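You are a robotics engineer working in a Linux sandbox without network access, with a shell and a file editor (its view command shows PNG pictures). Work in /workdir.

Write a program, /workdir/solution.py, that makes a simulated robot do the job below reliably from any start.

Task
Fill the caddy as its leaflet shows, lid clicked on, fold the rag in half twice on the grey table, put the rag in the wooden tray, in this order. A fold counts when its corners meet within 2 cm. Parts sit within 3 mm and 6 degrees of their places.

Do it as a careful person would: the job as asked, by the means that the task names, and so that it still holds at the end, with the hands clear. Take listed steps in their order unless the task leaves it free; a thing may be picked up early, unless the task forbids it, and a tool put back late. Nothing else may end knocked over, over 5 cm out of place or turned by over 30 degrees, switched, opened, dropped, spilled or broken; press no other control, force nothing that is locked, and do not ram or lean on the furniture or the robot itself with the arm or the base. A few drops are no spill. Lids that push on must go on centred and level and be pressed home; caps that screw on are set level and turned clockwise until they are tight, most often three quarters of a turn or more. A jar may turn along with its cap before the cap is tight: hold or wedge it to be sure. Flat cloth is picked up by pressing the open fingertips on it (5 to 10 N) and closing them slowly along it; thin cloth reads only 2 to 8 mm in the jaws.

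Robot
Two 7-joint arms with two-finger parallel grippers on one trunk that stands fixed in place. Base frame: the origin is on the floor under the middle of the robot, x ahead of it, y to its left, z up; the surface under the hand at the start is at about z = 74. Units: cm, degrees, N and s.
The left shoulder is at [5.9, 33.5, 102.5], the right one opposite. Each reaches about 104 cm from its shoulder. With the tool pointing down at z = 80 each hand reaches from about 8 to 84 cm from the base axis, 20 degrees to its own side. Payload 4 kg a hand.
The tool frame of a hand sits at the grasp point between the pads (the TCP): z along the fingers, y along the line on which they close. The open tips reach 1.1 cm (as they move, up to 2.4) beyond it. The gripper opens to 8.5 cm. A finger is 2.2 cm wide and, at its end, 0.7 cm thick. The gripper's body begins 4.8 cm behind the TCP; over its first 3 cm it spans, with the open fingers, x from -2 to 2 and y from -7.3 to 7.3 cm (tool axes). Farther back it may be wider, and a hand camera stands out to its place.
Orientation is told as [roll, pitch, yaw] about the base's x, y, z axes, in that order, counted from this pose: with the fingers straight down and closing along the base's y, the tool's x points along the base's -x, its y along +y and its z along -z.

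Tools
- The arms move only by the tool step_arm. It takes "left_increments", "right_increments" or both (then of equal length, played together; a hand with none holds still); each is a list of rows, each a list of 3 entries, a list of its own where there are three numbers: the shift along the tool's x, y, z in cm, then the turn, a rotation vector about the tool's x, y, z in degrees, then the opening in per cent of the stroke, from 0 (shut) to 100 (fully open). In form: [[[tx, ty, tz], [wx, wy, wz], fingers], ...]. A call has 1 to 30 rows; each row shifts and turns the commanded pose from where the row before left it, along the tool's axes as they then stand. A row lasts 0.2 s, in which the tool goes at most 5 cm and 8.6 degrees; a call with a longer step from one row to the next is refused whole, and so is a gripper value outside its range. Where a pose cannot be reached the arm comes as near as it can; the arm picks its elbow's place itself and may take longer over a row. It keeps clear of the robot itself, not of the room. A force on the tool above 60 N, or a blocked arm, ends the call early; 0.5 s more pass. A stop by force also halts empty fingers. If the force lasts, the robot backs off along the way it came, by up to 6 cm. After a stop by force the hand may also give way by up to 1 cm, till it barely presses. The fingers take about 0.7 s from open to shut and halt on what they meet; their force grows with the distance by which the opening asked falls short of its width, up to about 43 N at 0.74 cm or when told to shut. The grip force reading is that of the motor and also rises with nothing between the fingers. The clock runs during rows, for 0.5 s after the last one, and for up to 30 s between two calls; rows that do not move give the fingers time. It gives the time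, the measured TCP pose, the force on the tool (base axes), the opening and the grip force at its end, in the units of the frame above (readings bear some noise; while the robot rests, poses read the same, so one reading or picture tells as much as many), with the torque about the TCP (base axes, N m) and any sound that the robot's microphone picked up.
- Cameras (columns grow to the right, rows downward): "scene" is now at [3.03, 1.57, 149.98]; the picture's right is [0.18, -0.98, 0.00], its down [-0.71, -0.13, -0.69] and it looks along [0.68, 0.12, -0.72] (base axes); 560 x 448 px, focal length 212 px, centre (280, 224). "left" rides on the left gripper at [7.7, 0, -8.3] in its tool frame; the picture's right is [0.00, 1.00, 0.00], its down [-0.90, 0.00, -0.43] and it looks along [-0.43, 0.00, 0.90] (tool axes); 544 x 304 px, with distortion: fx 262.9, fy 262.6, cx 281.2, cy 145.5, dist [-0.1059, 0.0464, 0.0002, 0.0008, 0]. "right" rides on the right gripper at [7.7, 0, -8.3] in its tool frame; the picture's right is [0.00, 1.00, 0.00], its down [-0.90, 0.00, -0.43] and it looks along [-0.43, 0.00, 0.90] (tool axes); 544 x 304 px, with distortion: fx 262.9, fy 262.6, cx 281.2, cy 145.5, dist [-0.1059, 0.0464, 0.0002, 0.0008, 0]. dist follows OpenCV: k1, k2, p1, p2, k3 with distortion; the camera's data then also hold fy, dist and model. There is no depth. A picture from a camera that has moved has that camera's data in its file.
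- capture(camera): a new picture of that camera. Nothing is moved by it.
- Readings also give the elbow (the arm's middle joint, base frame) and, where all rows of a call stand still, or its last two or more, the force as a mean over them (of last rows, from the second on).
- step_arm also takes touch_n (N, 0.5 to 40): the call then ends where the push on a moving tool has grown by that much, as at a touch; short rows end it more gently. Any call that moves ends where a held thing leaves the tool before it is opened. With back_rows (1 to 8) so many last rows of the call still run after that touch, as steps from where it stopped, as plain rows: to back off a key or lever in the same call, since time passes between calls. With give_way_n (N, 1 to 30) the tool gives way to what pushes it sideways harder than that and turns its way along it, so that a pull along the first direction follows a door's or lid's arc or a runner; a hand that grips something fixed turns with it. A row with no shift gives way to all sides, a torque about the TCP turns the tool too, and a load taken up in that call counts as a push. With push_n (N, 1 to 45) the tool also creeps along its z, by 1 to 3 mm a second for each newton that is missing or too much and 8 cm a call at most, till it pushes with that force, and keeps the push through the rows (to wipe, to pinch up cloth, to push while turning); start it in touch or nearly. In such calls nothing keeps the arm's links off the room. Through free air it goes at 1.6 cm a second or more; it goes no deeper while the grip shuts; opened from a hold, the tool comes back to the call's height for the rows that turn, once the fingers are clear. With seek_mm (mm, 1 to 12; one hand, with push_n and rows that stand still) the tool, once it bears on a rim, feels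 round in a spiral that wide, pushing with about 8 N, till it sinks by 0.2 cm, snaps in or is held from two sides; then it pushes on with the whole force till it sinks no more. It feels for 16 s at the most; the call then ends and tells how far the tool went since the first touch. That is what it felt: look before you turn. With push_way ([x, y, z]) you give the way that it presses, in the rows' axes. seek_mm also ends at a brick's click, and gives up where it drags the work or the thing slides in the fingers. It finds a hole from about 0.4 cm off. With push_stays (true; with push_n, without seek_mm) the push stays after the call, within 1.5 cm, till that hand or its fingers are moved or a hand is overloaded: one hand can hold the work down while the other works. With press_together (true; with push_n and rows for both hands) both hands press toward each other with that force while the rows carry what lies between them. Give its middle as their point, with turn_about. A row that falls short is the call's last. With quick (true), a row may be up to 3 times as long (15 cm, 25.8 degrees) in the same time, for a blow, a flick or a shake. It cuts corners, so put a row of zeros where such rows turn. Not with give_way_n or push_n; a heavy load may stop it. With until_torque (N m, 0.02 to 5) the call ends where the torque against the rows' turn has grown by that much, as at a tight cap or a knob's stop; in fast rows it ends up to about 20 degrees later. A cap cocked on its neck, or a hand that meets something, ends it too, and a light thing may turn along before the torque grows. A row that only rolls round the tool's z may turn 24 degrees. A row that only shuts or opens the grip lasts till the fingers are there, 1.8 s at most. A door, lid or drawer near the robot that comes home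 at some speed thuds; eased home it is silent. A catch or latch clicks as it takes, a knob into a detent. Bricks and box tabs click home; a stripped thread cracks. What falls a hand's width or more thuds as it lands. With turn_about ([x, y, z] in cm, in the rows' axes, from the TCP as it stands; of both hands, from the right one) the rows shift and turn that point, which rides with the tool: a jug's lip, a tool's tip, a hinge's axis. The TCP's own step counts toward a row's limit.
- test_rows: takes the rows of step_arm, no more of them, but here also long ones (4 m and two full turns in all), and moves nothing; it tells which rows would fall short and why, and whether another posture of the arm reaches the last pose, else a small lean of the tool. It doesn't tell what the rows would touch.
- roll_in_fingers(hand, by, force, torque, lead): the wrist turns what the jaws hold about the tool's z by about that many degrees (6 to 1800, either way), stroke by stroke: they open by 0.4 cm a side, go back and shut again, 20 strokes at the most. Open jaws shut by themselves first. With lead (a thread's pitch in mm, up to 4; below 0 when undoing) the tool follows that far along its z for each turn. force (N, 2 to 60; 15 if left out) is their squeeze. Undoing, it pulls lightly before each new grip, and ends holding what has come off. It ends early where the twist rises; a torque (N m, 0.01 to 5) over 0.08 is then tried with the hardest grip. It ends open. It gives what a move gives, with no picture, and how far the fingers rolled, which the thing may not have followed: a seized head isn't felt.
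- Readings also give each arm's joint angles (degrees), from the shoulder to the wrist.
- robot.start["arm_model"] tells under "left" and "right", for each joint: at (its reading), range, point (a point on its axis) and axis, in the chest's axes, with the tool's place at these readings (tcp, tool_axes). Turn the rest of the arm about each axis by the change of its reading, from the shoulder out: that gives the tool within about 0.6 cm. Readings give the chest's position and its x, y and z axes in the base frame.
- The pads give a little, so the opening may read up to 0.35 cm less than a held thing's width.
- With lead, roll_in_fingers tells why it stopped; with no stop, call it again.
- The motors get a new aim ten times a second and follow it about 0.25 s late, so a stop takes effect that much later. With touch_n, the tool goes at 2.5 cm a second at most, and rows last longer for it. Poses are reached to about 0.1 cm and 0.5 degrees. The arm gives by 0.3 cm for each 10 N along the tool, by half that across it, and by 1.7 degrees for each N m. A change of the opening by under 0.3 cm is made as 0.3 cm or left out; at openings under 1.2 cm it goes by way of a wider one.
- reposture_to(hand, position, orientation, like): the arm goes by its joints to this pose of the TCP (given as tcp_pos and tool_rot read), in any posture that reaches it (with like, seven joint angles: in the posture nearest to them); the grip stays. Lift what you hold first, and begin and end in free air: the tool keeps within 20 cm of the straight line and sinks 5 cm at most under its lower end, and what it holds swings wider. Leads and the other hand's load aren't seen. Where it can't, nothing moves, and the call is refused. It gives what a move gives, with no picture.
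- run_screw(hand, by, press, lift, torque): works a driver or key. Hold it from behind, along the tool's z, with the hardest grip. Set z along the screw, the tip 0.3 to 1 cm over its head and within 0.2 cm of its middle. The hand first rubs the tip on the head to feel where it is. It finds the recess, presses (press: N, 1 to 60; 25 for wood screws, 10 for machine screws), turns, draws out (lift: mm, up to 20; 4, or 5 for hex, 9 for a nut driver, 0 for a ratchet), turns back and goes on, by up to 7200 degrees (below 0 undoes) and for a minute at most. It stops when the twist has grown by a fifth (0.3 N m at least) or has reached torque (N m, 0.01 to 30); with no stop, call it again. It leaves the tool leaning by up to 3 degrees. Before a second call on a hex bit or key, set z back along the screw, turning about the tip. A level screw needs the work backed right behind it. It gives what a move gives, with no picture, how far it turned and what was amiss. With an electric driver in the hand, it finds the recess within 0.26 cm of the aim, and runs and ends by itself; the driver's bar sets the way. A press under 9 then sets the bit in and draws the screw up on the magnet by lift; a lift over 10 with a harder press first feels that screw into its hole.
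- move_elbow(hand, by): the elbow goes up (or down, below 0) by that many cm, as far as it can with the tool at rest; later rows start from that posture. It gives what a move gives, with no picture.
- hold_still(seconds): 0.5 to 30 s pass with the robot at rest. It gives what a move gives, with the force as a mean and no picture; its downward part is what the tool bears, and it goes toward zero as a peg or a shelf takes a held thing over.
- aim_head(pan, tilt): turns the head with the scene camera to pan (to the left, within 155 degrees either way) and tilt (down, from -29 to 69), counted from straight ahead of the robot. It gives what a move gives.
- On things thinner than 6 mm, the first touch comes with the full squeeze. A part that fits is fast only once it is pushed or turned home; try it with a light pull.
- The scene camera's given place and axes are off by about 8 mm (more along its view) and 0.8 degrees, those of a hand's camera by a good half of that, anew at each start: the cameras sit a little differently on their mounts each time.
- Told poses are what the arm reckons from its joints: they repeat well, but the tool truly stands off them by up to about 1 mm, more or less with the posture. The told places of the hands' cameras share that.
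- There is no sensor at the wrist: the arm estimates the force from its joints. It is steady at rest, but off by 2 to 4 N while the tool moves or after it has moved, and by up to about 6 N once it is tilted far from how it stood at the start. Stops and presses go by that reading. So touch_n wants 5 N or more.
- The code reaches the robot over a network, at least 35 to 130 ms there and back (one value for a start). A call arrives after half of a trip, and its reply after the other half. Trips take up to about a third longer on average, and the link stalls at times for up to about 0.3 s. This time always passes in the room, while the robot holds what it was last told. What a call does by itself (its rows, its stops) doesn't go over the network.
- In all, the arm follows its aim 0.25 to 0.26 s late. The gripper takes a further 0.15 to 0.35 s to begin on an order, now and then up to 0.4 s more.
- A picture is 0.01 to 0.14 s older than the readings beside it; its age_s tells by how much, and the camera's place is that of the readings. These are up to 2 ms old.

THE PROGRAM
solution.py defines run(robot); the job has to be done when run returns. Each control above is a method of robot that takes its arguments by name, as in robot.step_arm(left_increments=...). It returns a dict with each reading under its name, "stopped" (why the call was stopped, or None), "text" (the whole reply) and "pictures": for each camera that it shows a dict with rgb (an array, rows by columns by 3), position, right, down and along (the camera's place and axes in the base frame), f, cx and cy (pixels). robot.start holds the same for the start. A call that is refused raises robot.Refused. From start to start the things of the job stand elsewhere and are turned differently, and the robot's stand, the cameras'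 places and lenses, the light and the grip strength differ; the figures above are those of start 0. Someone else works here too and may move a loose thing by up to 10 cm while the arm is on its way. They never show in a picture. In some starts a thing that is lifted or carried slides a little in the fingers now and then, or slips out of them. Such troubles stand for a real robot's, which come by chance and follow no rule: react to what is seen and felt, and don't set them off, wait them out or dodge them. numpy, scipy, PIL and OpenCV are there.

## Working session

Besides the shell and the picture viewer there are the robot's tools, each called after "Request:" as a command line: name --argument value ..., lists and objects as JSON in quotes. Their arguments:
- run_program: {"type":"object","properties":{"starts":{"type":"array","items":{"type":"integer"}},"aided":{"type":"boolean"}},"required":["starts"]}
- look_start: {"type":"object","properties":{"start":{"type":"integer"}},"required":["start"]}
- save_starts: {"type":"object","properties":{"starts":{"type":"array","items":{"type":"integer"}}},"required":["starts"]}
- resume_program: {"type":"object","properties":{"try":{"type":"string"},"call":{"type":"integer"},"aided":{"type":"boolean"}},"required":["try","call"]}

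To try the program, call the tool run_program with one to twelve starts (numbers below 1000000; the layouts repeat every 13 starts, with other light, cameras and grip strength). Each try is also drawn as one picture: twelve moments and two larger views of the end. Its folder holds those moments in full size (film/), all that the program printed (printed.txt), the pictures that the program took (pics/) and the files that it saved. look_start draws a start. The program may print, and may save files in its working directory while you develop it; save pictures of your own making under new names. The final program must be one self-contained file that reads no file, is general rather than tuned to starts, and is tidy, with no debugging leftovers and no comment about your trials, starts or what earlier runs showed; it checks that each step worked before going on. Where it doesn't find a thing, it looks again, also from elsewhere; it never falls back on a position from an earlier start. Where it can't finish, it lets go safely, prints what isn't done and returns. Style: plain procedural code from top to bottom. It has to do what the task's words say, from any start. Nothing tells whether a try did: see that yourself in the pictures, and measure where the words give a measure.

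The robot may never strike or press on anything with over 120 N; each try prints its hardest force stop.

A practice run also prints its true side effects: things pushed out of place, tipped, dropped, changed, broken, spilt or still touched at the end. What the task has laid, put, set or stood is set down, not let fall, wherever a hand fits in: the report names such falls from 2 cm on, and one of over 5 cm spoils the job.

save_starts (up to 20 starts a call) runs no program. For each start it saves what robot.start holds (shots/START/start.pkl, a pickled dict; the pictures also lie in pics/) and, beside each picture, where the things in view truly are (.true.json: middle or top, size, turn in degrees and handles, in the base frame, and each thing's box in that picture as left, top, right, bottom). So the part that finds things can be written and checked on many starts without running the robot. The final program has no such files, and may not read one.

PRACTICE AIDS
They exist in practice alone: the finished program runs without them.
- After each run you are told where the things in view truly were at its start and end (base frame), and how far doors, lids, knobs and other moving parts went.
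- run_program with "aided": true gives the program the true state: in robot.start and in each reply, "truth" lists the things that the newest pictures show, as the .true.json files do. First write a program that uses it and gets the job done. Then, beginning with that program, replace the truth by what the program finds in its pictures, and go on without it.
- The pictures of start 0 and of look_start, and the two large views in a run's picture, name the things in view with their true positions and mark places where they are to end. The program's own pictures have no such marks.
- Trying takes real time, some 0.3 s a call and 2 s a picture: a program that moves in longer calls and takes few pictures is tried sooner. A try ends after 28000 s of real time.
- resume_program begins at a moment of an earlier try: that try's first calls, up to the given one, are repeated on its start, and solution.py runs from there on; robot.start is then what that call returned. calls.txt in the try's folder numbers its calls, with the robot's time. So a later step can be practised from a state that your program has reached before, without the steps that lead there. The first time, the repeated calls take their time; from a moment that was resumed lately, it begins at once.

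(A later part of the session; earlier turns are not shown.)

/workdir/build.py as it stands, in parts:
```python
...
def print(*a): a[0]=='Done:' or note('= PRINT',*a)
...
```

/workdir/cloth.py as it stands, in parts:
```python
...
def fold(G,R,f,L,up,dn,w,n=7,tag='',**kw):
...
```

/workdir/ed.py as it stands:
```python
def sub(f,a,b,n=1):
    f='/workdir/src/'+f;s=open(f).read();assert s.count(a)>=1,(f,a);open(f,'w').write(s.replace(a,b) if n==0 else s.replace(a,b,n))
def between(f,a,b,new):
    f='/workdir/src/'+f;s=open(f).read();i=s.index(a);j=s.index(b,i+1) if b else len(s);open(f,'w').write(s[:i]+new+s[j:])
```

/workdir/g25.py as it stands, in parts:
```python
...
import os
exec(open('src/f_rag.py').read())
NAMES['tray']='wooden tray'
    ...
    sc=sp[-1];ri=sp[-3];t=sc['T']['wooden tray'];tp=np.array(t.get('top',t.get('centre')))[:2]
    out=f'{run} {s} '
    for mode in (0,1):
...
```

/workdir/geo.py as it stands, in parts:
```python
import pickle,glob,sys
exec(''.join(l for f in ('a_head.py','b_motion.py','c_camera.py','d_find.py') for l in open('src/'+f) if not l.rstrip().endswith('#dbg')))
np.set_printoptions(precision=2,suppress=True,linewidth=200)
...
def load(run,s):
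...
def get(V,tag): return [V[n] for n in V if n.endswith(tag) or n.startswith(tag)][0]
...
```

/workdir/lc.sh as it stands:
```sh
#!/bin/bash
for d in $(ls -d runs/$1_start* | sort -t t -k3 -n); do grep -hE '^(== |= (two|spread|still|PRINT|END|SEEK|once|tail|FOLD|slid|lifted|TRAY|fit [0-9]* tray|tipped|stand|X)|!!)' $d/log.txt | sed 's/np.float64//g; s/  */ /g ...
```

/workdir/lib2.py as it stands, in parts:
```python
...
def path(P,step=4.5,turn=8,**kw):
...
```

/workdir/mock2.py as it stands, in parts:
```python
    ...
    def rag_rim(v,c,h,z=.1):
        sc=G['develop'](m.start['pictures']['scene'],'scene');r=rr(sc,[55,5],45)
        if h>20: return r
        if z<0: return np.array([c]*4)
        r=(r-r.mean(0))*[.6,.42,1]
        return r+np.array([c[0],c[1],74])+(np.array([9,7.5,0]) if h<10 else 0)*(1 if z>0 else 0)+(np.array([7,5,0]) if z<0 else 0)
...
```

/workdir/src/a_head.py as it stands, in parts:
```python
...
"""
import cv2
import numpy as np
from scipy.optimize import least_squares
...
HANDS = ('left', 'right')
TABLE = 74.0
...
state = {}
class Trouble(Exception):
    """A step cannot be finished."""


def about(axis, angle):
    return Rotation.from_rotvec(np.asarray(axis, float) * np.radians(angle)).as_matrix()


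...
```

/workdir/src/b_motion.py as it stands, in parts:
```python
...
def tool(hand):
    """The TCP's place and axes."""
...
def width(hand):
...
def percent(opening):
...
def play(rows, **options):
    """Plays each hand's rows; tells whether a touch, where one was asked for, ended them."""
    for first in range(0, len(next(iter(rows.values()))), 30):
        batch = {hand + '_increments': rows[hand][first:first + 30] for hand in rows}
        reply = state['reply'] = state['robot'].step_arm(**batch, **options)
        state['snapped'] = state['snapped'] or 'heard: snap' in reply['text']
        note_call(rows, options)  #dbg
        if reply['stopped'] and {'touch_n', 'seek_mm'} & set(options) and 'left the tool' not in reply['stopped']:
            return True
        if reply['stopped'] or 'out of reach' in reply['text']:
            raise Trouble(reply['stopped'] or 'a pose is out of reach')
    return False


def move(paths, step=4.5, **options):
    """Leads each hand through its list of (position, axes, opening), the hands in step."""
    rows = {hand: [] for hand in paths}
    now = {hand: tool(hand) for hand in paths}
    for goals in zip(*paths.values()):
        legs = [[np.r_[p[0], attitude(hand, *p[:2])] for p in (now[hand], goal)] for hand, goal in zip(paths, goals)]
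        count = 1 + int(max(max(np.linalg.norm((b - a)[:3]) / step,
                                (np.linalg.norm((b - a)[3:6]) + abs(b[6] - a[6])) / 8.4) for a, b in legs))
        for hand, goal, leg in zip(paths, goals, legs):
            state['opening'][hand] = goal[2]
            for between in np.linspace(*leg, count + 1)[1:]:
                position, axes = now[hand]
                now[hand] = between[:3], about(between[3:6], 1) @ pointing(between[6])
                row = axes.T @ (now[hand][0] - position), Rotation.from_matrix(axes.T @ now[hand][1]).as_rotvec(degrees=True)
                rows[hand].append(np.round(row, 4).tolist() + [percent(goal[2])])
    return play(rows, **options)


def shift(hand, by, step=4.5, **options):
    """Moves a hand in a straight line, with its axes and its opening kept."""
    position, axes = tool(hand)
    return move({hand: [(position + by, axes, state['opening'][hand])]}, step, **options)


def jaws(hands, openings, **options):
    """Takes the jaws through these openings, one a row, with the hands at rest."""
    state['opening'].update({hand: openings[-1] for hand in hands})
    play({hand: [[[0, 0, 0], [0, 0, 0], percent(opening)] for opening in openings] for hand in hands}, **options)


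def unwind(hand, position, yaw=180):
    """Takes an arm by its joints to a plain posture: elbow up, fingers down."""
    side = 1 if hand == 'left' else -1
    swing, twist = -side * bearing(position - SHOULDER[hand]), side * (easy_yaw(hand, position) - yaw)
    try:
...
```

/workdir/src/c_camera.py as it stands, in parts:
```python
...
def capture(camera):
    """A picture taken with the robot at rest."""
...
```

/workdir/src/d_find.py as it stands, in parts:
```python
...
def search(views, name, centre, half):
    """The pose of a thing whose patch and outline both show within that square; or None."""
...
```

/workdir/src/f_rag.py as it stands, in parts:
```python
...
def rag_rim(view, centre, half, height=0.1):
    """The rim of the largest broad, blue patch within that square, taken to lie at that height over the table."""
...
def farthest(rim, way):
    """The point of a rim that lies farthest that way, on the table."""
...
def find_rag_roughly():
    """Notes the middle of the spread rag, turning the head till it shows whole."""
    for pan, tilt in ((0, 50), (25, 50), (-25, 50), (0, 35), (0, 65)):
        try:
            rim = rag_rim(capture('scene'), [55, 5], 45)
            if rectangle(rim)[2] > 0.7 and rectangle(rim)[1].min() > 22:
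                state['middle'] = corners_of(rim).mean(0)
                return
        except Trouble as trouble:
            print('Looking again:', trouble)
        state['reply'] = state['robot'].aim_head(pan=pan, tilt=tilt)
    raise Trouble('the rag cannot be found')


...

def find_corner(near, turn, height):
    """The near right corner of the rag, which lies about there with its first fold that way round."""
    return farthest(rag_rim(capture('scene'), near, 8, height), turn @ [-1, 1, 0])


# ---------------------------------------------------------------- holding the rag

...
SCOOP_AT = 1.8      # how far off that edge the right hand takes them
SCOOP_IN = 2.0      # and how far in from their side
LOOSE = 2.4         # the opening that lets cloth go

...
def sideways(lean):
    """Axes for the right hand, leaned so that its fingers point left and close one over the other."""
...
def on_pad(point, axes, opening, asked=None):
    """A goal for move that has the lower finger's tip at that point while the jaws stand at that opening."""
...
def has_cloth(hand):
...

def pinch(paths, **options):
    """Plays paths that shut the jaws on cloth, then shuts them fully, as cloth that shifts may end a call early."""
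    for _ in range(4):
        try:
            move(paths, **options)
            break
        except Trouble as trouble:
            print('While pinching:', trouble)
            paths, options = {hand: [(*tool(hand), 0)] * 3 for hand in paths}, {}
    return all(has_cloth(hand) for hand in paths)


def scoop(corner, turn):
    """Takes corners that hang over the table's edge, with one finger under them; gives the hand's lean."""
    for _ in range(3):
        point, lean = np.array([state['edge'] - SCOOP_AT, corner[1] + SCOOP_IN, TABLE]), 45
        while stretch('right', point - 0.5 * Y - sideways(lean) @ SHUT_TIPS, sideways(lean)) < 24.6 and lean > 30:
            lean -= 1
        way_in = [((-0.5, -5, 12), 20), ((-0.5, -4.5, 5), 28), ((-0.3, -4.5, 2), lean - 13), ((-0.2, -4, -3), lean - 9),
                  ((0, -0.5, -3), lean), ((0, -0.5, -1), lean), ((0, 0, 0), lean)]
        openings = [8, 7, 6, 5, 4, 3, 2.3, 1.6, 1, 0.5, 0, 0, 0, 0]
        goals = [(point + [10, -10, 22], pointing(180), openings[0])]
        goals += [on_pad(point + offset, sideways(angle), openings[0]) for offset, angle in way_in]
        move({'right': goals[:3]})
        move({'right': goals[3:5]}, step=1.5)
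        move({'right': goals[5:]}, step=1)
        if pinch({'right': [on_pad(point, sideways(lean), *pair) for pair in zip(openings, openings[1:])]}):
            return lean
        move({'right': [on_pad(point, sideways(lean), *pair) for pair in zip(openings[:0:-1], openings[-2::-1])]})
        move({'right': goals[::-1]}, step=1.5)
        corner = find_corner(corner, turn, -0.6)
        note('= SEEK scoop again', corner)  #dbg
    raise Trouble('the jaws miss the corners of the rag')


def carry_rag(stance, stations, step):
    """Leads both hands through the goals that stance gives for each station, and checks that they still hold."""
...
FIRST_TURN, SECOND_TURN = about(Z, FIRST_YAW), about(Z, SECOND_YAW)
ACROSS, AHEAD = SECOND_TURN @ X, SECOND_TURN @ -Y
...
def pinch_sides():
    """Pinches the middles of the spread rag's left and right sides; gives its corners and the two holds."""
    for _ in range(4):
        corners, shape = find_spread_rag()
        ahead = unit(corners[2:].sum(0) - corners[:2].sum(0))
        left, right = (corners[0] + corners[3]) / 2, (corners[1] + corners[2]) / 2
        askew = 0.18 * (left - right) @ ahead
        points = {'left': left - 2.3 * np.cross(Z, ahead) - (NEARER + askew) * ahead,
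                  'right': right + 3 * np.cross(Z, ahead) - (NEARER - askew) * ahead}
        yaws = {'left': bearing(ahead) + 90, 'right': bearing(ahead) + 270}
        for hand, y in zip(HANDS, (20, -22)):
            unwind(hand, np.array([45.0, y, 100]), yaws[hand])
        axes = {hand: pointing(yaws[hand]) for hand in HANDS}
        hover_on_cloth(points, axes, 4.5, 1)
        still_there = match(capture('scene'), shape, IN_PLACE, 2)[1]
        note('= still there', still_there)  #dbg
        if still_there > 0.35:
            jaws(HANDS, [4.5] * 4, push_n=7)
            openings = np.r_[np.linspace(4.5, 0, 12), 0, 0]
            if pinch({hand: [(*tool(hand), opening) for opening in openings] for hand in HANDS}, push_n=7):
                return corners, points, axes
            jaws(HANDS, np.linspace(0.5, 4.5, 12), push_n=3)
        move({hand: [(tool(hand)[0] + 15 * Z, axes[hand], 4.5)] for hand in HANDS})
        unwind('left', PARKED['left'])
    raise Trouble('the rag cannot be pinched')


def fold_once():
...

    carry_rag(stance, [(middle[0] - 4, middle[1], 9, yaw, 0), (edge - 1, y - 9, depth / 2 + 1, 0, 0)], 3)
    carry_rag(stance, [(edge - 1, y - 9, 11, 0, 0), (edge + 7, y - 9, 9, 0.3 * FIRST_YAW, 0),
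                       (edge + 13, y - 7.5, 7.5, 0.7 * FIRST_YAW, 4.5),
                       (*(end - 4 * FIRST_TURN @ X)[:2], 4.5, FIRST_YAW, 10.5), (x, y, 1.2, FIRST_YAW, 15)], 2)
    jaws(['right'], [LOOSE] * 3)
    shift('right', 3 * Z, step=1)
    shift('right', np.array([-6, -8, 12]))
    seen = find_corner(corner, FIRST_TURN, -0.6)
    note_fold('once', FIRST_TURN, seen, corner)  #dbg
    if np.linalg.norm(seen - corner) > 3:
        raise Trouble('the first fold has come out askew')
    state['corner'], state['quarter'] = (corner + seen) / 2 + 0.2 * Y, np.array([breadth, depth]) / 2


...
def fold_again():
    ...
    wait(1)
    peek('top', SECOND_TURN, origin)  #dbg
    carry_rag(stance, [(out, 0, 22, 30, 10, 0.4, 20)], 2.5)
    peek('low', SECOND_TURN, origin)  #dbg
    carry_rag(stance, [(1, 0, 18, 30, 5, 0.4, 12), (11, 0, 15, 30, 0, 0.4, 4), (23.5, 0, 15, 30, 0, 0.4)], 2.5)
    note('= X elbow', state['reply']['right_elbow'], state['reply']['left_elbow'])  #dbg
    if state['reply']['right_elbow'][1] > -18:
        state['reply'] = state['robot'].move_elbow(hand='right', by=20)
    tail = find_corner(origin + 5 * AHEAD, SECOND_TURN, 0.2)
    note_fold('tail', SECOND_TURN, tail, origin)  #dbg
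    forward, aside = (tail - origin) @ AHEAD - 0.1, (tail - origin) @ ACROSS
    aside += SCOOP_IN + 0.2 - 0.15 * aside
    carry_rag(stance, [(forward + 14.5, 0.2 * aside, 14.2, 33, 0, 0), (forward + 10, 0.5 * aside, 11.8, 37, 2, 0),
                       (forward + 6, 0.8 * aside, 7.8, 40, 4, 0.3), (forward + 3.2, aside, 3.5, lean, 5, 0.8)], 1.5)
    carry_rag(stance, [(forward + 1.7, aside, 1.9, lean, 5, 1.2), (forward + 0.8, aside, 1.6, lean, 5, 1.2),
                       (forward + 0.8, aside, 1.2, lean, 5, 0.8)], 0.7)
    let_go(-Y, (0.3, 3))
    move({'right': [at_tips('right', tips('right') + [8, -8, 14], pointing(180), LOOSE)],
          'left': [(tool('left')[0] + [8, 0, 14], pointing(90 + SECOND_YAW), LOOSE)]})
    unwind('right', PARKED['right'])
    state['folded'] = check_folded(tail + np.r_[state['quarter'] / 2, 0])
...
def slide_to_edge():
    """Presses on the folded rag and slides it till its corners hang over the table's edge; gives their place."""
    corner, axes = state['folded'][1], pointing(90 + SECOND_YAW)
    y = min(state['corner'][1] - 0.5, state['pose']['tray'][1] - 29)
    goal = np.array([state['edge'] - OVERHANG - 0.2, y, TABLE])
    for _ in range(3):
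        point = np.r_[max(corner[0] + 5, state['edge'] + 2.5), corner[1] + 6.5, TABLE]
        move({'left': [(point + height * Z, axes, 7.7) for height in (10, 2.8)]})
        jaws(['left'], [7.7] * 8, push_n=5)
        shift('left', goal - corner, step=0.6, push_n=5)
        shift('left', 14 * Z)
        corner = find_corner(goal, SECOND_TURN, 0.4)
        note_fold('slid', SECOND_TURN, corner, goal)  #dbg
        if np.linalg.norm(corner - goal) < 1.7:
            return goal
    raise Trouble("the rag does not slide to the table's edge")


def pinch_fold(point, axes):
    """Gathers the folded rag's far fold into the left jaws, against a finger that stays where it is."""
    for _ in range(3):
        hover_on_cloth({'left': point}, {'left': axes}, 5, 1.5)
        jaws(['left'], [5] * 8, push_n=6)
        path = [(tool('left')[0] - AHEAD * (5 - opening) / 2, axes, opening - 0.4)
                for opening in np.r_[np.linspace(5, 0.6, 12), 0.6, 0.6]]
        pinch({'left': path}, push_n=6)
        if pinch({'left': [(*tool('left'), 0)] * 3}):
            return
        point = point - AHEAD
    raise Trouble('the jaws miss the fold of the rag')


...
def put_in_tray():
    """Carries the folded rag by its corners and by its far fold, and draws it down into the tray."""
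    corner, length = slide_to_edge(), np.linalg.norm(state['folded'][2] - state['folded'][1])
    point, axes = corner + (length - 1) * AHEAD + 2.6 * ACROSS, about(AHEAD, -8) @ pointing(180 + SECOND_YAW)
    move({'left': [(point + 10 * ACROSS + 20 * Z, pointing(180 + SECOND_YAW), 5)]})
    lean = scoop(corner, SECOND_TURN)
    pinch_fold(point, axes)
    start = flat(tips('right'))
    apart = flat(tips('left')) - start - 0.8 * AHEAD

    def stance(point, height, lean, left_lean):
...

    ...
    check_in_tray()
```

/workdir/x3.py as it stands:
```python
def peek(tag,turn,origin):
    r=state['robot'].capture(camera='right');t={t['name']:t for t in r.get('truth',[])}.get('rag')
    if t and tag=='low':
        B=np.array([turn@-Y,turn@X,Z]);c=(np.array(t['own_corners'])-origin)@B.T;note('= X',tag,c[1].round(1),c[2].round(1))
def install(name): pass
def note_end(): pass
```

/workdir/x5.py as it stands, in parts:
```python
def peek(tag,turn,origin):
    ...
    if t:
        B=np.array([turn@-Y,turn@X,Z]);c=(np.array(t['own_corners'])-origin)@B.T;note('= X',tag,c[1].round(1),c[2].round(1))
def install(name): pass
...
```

View /workdir/v/a.png

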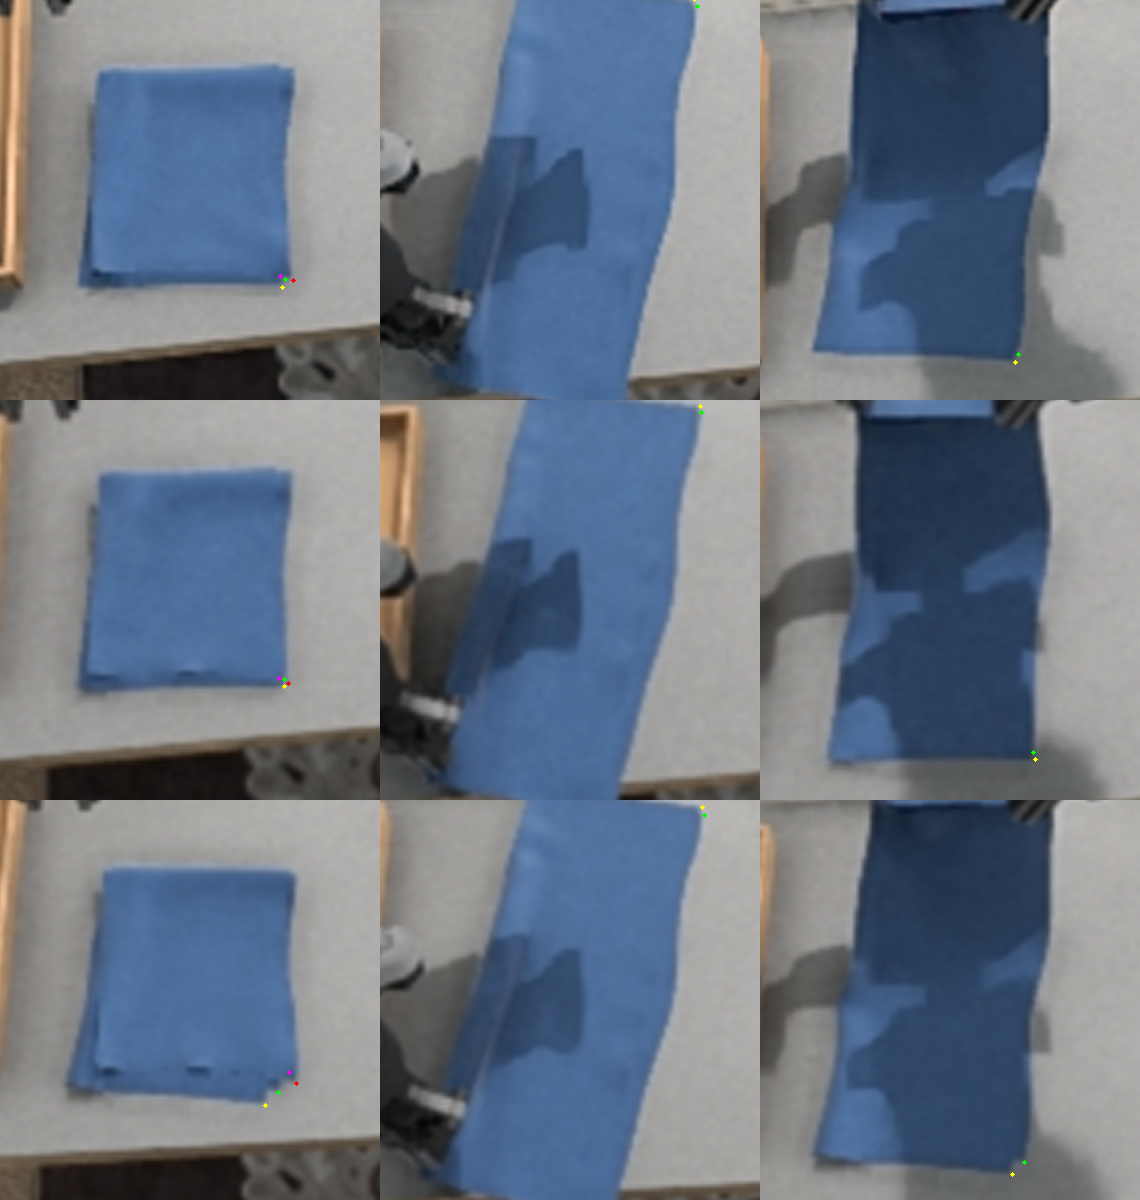

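```bash
cd /workdir && cat > g26.py <<'E'
exec(open('geo.py').read())
exec(''.join(l for l in open('src/f_rag.py') if not l.rstrip().endswith('#dbg')))
import re
def edges(rim,turn,lo,hi,lo2,hi2):
    loc=rim@turn@about(Z,-90)   # x: along, y: across
    c=farthest(rim,turn@[-1,1,0])@turn@about(Z,-90);d=loc-c
    end=loc[(d[:,1]>lo)&(d[:,1]<hi)&(d[:,0]<d[:,1])];side=loc[(d[:,0]>lo2)&(d[:,0]<hi2)&(d[:,1]<d[:,0])]
    return c[:2],np.array([end[:,0].mean(),side[:,1].mean()])
R={'once':[],'tail':[],'slid':[]}
for d in sorted(glob.glob('runs/03[6-9]_start*')+glob.glob('runs/04*_start*')):
    run,s=d[5:].split('_start');V=load(run,s);L=open(d+'/log.txt').read();out=f'{run} {s} '
    for tag,turn,h in(('once',FIRST_TURN,0.3),('tail',SECOND_TURN,.2),('slid',SECOND_TURN,.4)):
        m=re.search(r'picture (\d+) \w+\n= '+tag,L)
        if not m: continue
        v=get(V,'%02d_'%int(m[1]))
        if 'rag' not in v['T']: continue
        c=np.array(v['T']['rag']['own_corners'])[{'once':[0,3],'tail':[1,2],'slid':[0,1,2,3]}[tag]].mean(0);t=(c@turn@about(Z,-90))[:2]
        try: rim=rag_rim(v,c,8,h)
        except Trouble: continue
        a,b=edges(rim,turn,1.5,5,*{'once':(2.5,5),'tail':(1.5,4),'slid':(2.5,5)}[tag]);out+=f'| {tag} {(a-t).round(1)} {(b-t).round(2)} '
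        if not(run=='036' and s in('52','55') and tag!='once'): R[tag].append(np.r_[a-t,b-t])
    print(out)
for k in R: print(k,np.mean(R[k],0),np.std(R[k],0),np.abs(R[k]-np.mean(R[k],0)).max(0))
E
python3 g26.py
```

```text
036 52 | once [-0.9 -0.4] [-0.88 -0.07] | tail [-1.2  0.4] [-0.78 -0.33] | slid [-1.4  0. ] [-1.5  -0.24] 
036 55 | once [-0.8 -0.3] [-0.71  0.01] | tail [-1.1 -0.6] [-0.89 -1.25] | slid [-1.4 -0.8] [-1.52 -0.84] 
036 58 | once [-0.5 -0.1] [-0.4  -0.36] | tail [0.1 0.3] [ 0.34 -0.55] | slid [-0.6 -0. ] [-0.12 -0.56] 
036 61 | once [-0.6 -0.6] [-0.83 -0.07] | tail [-0.   0.2] [ 0.03 -0.44] | slid [-1.2 -0.2] [-1.12 -0.5 ] 
037 52 | once [-0.8 -0.4] [-0.57 -0.25] | tail [-0.   0.4] [ 0.17 -0.57] | slid [-0.6 -0.2] [-0.4  -0.54] 
037 53 | once [-0.8 -1. ] [-0.94 -0.32] | tail [-0.1  0.3] [-0.03 -0.45] | slid [-0.8 -0.8] [-0.86 -0.74] 
037 55 | once [-0.9 -0.2] [-0.89  0.07] | tail [-0.3  0.8] [-0.01 -0.49] | slid [-0.9 -0. ] [-0.88 -0.42] 
037 56 | once [-1.  -0.7] [-0.89 -0.37] | tail [-0.   0.2] [ 0.12 -0.67] | slid [-0.8  0. ] [-0.59 -0.73] 
037 58 
037 62 | once [-0.1 -0.4] [-0.43 -0.38] | tail [0.2 0.2] [ 0.27 -0.71] | slid [-0.3 -0.2] [-0.18 -0.62] 
038 58 | once [-0.6 -0.2] [-0.52 -0.39] | tail [-0.2  0.6] [ 0.15 -0.68] | slid [-0.5 -0. ] [-0.18 -0.82] 
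038 63 | once [-0.7 -0.2] [-0.77 -0.05] | tail [-0.   0.4] [ 0.17 -0.37] 
038 71 | once [-0.5 -0.1] [-0.27 -0.08] | tail [0.2 0.3] [ 0.28 -0.62] 
038 72 | once [-0.7 -0.3] [-0.84 -0.1 ] | tail [0.4 0.1] [-0.   -0.66] | slid [-1.   0.3] [-1.11 -0.59] 
038 73 | once [-0.5 -0.5] [-0.6  -0.05] | tail [-0.   0.2] [ 0.13 -0.56] | slid [-0.7 -0. ] [-0.5  -0.68] 
038 74 | once [-0.5 -0.6] [-0.63 -0.15] | tail [0.2 0.2] [ 0.28 -0.62] | slid [-0.6 -0.6] [-0.82 -0.69] 
039 67 | once [-0.5 -0.6] [-0.61 -0.03] | tail [0.2 0.2] [ 0.28 -0.35] | slid [-0.7 -0.2] [-0.71 -0.39] 
039 70 | once [-0.3 -0. ] [-0.49 -0.05] | tail [-0.1  0.6] [ 0.21 -0.21] | slid [-0.4  0.2] [-0.48 -0.48] 
039 71 | once [-0.5 -0.3] [-0.36 -0.05] | tail [0.1 0.4] [ 0.39 -0.53] | slid [-0.6  0.4] [-0.62 -0.49] 
039 72 | once [-0.6 -0.6] [-0.75 -0.13] | tail [0.1 0.3] [ 0.19 -0.18] | slid [-0.8  0.2] [-0.77 -0.33] 
039 76 | once [-0.5 -0.3] [-0.56  0.03] | tail [0.1 0.4] [0.12 0.01] | slid [-0.6 -0.2] [-0.72 -0.29] 
039 77 | once [-0.3 -0.4] [-0.36 -0.03] | tail [0.2 0.4] [ 0.17 -0.45] | slid [-0.7 -0. ] [-0.53 -0.76] 
040 71 | once [-0.5 -0.3] [-0.27 -0.08] | tail [0.1 0.4] [ 0.44 -0.49] | slid [-0.7  0.4] [-0.51 -0.34] 
040 76 | once [-0.5 -0.3] [-0.56 -0.  ] | tail [0.1 0.4] [0.11 0.07] | slid [-0.6 -0.2] [-0.81 -0.12] 
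040 84 | once [-0.4  0.1] [-0.35 -0.08] | tail [0.2 0.3] [ 0.09 -0.66] 
once [-0.59 -0.36 -0.6  -0.12] [0.2  0.22 0.21 0.14] [0.48 0.61 0.34 0.27]
tail [ 0.05  0.34  0.18 -0.46] [0.15 0.16 0.12 0.21] [0.35 0.45 0.26 0.53]
slid [-0.69 -0.07 -0.63 -0.53] [0.2  0.3  0.28 0.18] [0.51 0.75 0.5  0.41]
```

```bash
cd /workdir && python3 - <<'E'
from ed import *
f='f_rag.py'
between(f,'def find_corner(','# ---------------------------------------------------------------- holding','''def find_corner(near, turn):
    """Where the outermost edges meet at the folded rag's near right corner; turn's x points to its first fold."""
    rim = rag_rim(capture('scene'), near, 8, 0.3)
    across, back, _ = ((rim - farthest(rim, turn @ [-1, 1, 0])) @ turn).T
    end, side = (np.abs(across - 3.25) < 1.75) & (-back < across), (np.abs(back + 3.25) < 1.25) & (-back > across)
    if not (end.any() and side.any()):
        raise Trouble('the corner of the rag cannot be seen')
    return turn @ [(rim[side] @ turn[:, 0]).mean(), (rim[end] @ turn[:, 1]).mean(), TABLE]


''')
sub(f,"SCOOP_IN = 2.0      # and how far in from their side\n","SCOOP_IN = 1.6      # and how far in from their side\n")
sub(f,"corner = find_corner(corner, turn, -0.6)","corner = find_corner(corner, turn)")
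sub(f,"seen = find_corner(corner, FIRST_TURN, -0.6)","seen = find_corner(corner, FIRST_TURN)")
sub(f,"= (corner + seen) / 2 + 0.2 * Y, np.array","= seen, np.array")
sub(f,"find_corner(origin + 5 * AHEAD, SECOND_TURN, 0.2)","find_corner(origin + 5 * AHEAD, SECOND_TURN)")
between(f,"    forward, aside = (tail - origin) @ AHEAD","    carry_rag(stance, [(forward + 14.5","""    forward, aside = (tail - origin) @ AHEAD - 0.2, 0.85 * (tail - origin) @ ACROSS + SCOOP_IN + 1.05
""")
sub(f,"""        shift('left', goal - corner, step=0.6, push_n=5)
        shift('left', 14 * Z)
        corner = find_corner(goal, SECOND_TURN, 0.4)
""","""        try:
            shift('left', goal - corner, step=0.6, push_n=5)
        except Released as stop:
            print('While sliding:', stop)
        shift('left', 14 * Z)
        corner = find_corner(goal, SECOND_TURN) + 0.2 * AHEAD + 0.5 * ACROSS
""")
sub(f,"""        if np.linalg.norm(corner - goal) < 1.7:
            return goal
""","""        if np.all(np.abs(corner - goal)[:2] < [1.1, 2]):
            return np.r_[goal[0], corner[1:]]
""")
sub(f,"lean = scoop(corner, SECOND_TURN)","lean = scoop(corner + 0.3 * Y, SECOND_TURN)")
sub(f,"""        except Trouble as trouble:
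            print('While pinching:', trouble)
""","""        except Released as stop:
            print('While pinching:', stop)
""")
sub('a_head.py','''    """A step cannot be finished."""
''','''    """A step cannot be finished."""


class Released(Trouble):
    """A move ended because something seemed to leave the jaws."""
''')
sub('a_head.py','import cv2\n','import re\n\nimport cv2\n')
sub('b_motion.py',"""        if reply['stopped'] and {'touch_n', 'seek_mm'} & set(options) and 'left the tool' not in reply['stopped']:
            return True
""","""        if reply['stopped'] and 'left the tool' in reply['stopped']:
            state['row'] = first + int((re.findall(r'row (\\d+)', reply['stopped']) or [30])[0])
            raise Released(reply['stopped'])
        if reply['stopped'] and {'touch_n', 'seek_mm'} & set(options):
            return True
""")
sub('b_motion.py',"""    rows = {hand: [] for hand in paths}
""","""    rows, ends = {hand: [] for hand in paths}, [0]
""")
sub('b_motion.py',"""        for hand, goal, leg in zip(paths, goals, legs):
""","""        ends.append(ends[-1] + count)
        for hand, goal, leg in zip(paths, goals, legs):
""")
sub('b_motion.py',"""    return play(rows, **options)


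def shift""","""    try:
        return play(rows, **options)
    except Released:
        if options or state['taken'] or min(width(hand) for hand in paths) < 0.1:
            raise
        passed = np.searchsorted(ends[1:-1], state['row'])
        return move({hand: path[passed:] for hand, path in paths.items()}, step)


def shift""")
sub('b_motion.py','''    """Leads each hand through its list of (position, axes, opening), the hands in step."""
''','''    """Leads each hand through its list of (position, axes, opening), the hands in step.

    A plain move that ends early though nothing was lost goes on from where it stopped.
    """
''')
E
sed -n '/^def play/,/^def shift/p' src/b_motion.py; grep -h 'left the tool' runs/*/log.txt | sed 's/.*\] \(stopped[^;]*\);.*/\1/' | sort | uniq -c | sort -rn | head -30; sed -i 's/if z<0: return np.array(\[c\]\*4)/pass/; s/return r+np.array(\[c\[0\],c\[1\],74\]).*/return r+np.array([c[0],c[1],74])+(np.array([9,7.5,0]) if h<10 else 0)/' mock2.py;  python3 build.py x3.py && python3 mock2.py 4 0| tail -5
```

```text
def play(rows, **options):
    """Plays each hand's rows; tells whether a touch, where one was asked for, ended them."""
    for first in range(0, len(next(iter(rows.values()))), 30):
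        batch = {hand + '_increments': rows[hand][first:first + 30] for hand in rows}
        reply = state['reply'] = state['robot'].step_arm(**batch, **options)
        state['snapped'] = state['snapped'] or 'heard: snap' in reply['text']
        note_call(rows, options)  #dbg
        if reply['stopped'] and 'left the tool' in reply['stopped']:
            state['row'] = first + int((re.findall(r'row (\d+)', reply['stopped']) or [30])[0])
            raise Released(reply['stopped'])
        if reply['stopped'] and {'touch_n', 'seek_mm'} & set(options):
            return True
        if reply['stopped'] or 'out of reach' in reply['text']:
            raise Trouble(reply['stopped'] or 'a pose is out of reach')
    return False


def move(paths, step=4.5, **options):
    """Leads each hand through its list of (position, axes, opening), the hands in step.

    A plain move that ends early though nothing was lost goes on from where it stopped.
    """
    rows, ends = {hand: [] for hand in paths}, [0]
    now = {hand: tool(hand) for hand in paths}
    for goals in zip(*paths.values()):
        legs = [[np.r_[p[0], attitude(hand, *p[:2])] for p in (now[hand], goal)] for hand, goal in zip(paths, goals)]
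        count = 1 + int(max(max(np.linalg.norm((b - a)[:3]) / step,
                                (np.linalg.norm((b - a)[3:6]) + abs(b[6] - a[6])) / 8.4) for a, b in legs))
        ends.append(ends[-1] + count)
        for hand, goal, leg in zip(paths, goals, legs):
            state['opening'][hand] = goal[2]
            for between in np.linspace(*leg, count + 1)[1:]:
                position, axes = now[hand]
                now[hand] = between[:3], about(between[3:6], 1) @ pointing(between[6])
                row = axes.T @ (now[hand][0] - position), Rotation.from_matrix(axes.T @ now[hand][1]).as_rotvec(degrees=True)
                rows[hand].append(np.round(row, 4).tolist() + [percent(goal[2])])
    try:
        return play(rows, **options)
    except Released:
        if options or state['taken'] or min(width(hand) for hand in paths) < 0.1:
            raise
        passed = np.searchsorted(ends[1:-1], state['row'])
        return move({hand: path[passed:] for hand, path in paths.items()}, step)


def shift(hand, by, step=4.5, **options):
      3 !! stopped in row 3 (right hand): the held thing left the tool; the commanded pose is now the measured one ['stopped in row 3 (right hand): the held thing left the tool; the commanded pose is now the measured one']
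      2 !! stopped in row 4 (right hand): the held thing left the tool; the commanded pose is now the measured one ['stopped in row 4 (right hand): the held thing left the tool; the commanded pose is now the measured one']
      2   shut t=23.9 | l [49.91 14.29 76.6] [0.1 0.1 -88.4] F[-0.2 1.6 0.6] w0.32 1.0 | r [51.91 -15.8 76.51] [-0.1 -0.2 91.8] F[0.9 -0.7 0.7] w0.36 0.1 ['stopped in row 11 (left hand): the held thing left the tool; the commanded pose is now the measured one']
      1 stopped in row 9 (right hand): the held thing left the tool
      1 stopped in row 5 (right hand): the held thing left the tool
      1 stopped in row 4 (right hand): the held thing left the tool
      1 stopped in row 3 (left hand): the held thing left the tool
      1 stopped in row 25 (right hand): the held thing left the tool
      1 stopped in row 24 (right hand): the held thing left the tool
      1 stopped in row 14 (right hand): the held thing left the tool
      1 stopped in row 11 (left hand): the held thing left the tool
      1 stopped in row 1 (right hand): the held thing left the tool
      1 = PRINT While pinching: stopped in row 11 (left hand): the held thing left the tool; the commanded pose is now the measured one
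      1 = PRINT Trying again: stopped in row 5 (right hand): the held thing left the tool; the commanded pose is now the measured one
      1 = PRINT Trying again: stopped in row 4 (right hand): the held thing left the tool; the commanded pose is now the measured one
      1 = PRINT Trying again: stopped in row 25 (right hand): the held thing left the tool; the commanded pose is now the measured one
      1 = PRINT Trying again: stopped in row 24 (right hand): the held thing left the tool; the commanded pose is now the measured one
      1 = PRINT Stopped: stopped in row 3 (left hand): the held thing left the tool; the commanded pose is now the measured one. Not done: putting the rag in the tray
      1 !! stopped in row 6 (right hand): the held thing left the tool; the commanded pose is now the measured one ['stopped in row 6 (right hand): the held thing left the tool; the commanded pose is now the measured one']
      1 !! stopped in row 5 (right hand): the held thing left the tool; the commanded pose is now the measured one ['stopped in row 5 (right hand): the held thing left the tool; the commanded pose is now the measured one']
      1 !! stopped in row 5 (left hand): the held thing left the tool; the commanded pose is now the measured one ['stopped in row 5 (left hand): the held thing left the tool; the commanded pose is now the measured one']
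      1 !! stopped in row 17 (right hand): the held thing left the tool; the commanded pose is now the measured one ['stopped in row 17 (right hand): the held thing left the tool; the commanded pose is now the measured one']
      1 !! stopped in row 16 (right hand): the held thing left the tool; the commanded pose is now the measured one ['stopped in row 16 (right hand): the held thing left the tool; the commanded pose is now the measured one']
      1 !! stopped in row 16 (left hand): the held thing left the tool; the commanded pose is now the measured one ['stopped in row 16 (left hand): the held thing left the tool; the commanded pose is now the measured one']
      1 !! stopped in row 11 (right hand): the held thing left the tool; the commanded pose is now the measured one ['stopped in row 11 (right hand): the held thing left the tool; the commanded pose is now the measured one']
      1 !! again jar stopped in row 14 (right hand): the held thing left the tool; the commanded pose is now the measured one
      1 !! again jar stopped in row 1 (right hand): the held thing left the tool; the commanded pose is now the measured one
      1 !! GAVE UP stopped in row 9 (right hand): the held thing left the tool; the commanded pose is now the measured one
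      1 !! GAVE UP stopped in row 3 (left hand): the held thing left the tool; the commanded pose is now the measured one
      1   shut t=58.2 | l [47.88 -17.16 76.75] [0.4 -5.4 -178.4] F[-1.0 -2.4 2.2] w0.0 2.1 | r [37.31 -18.02 76.69] [2.6 -6.0 1.3] F[0.6 0.1 2.2] w0.31 2.3 ['stopped in row 9 (right hand): the held thing left the tool; the commanded pose is now the measured one']
1517 lines
= TRAY w 10.02 3.9 true [  1. -36.] 03 [-30.   -0.2] 12 [-30.   -0.2] top [-1.4 36.2] MAX 47.7 h 74.3 [-0.77 29.95 36.04  0.9 ] [-16.1 -54.3] [ 14.1 -18.1]
!! GAVE UP the rag does not lie folded in the tray
= PRINT Stopped: the rag does not lie folded in the tray. Not done: putting the rag in the tray
mock ok 4 88.3 []
mock ok 0 120.9 []
```

```bash
cd /workdir && python3 - <<'E'
from ed import *
sub('b_motion.py',"""    play({hand: [[[0, 0, 0], [0, 0, 0], percent(opening)] for opening in openings] for hand in hands}, **options)
""","""    try:
        play({hand: [[[0, 0, 0], [0, 0, 0], percent(opening)] for opening in openings] for hand in hands}, **options)
    except Released:
        if state['taken']:
            raise
        jaws(hands, openings[min(state['row'], len(openings) - 1):], **options)
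""")
sub('f_rag.py',"""            openings = np.r_[np.linspace(4.5, 0, 12), 0, 0]
            if pinch({hand: [(*tool(hand), opening) for opening in openings] for hand in HANDS}, push_n=7):
""","""            jaws(HANDS, np.r_[np.linspace(4.5, 0, 12), 0, 0], push_n=7)
            if all(has_cloth(hand) for hand in HANDS):
""")
between('f_rag.py','def pinch(','def scoop(','''def pinch(hand, path, **options):
    """Plays a path that shuts the jaws on cloth, then shuts them fully; tells whether they hold some."""
    try:
        move({hand: path}, **options)
    except Released as stop:
        print('While pinching:', stop)
    jaws([hand], [0] * 3)
    return has_cloth(hand)


''')
sub('f_rag.py',"if pinch({'right': [on_pad(point, sideways(lean), *pair) for pair in zip(openings, openings[1:])]}):","if pinch('right', [on_pad(point, sideways(lean), *pair) for pair in zip(openings, openings[1:])]):")
sub('f_rag.py',"0.5, 0, 0, 0, 0]","0.5, 0, 0]")
sub('f_rag.py',"""        pinch({'left': path}, push_n=6)
        if pinch({'left': [(*tool('left'), 0)] * 3}):
""","""        if pinch('left', path, push_n=6):
""")
E
python3 build.py x3.py && python3 mock2.py 4 0| tail -3
```

```text
1519 lines
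= PRINT Stopped: the rag does not lie folded in the tray. Not done: putting the rag in the tray
mock ok 4 89.0 []
mock ok 0 122.3 []
```

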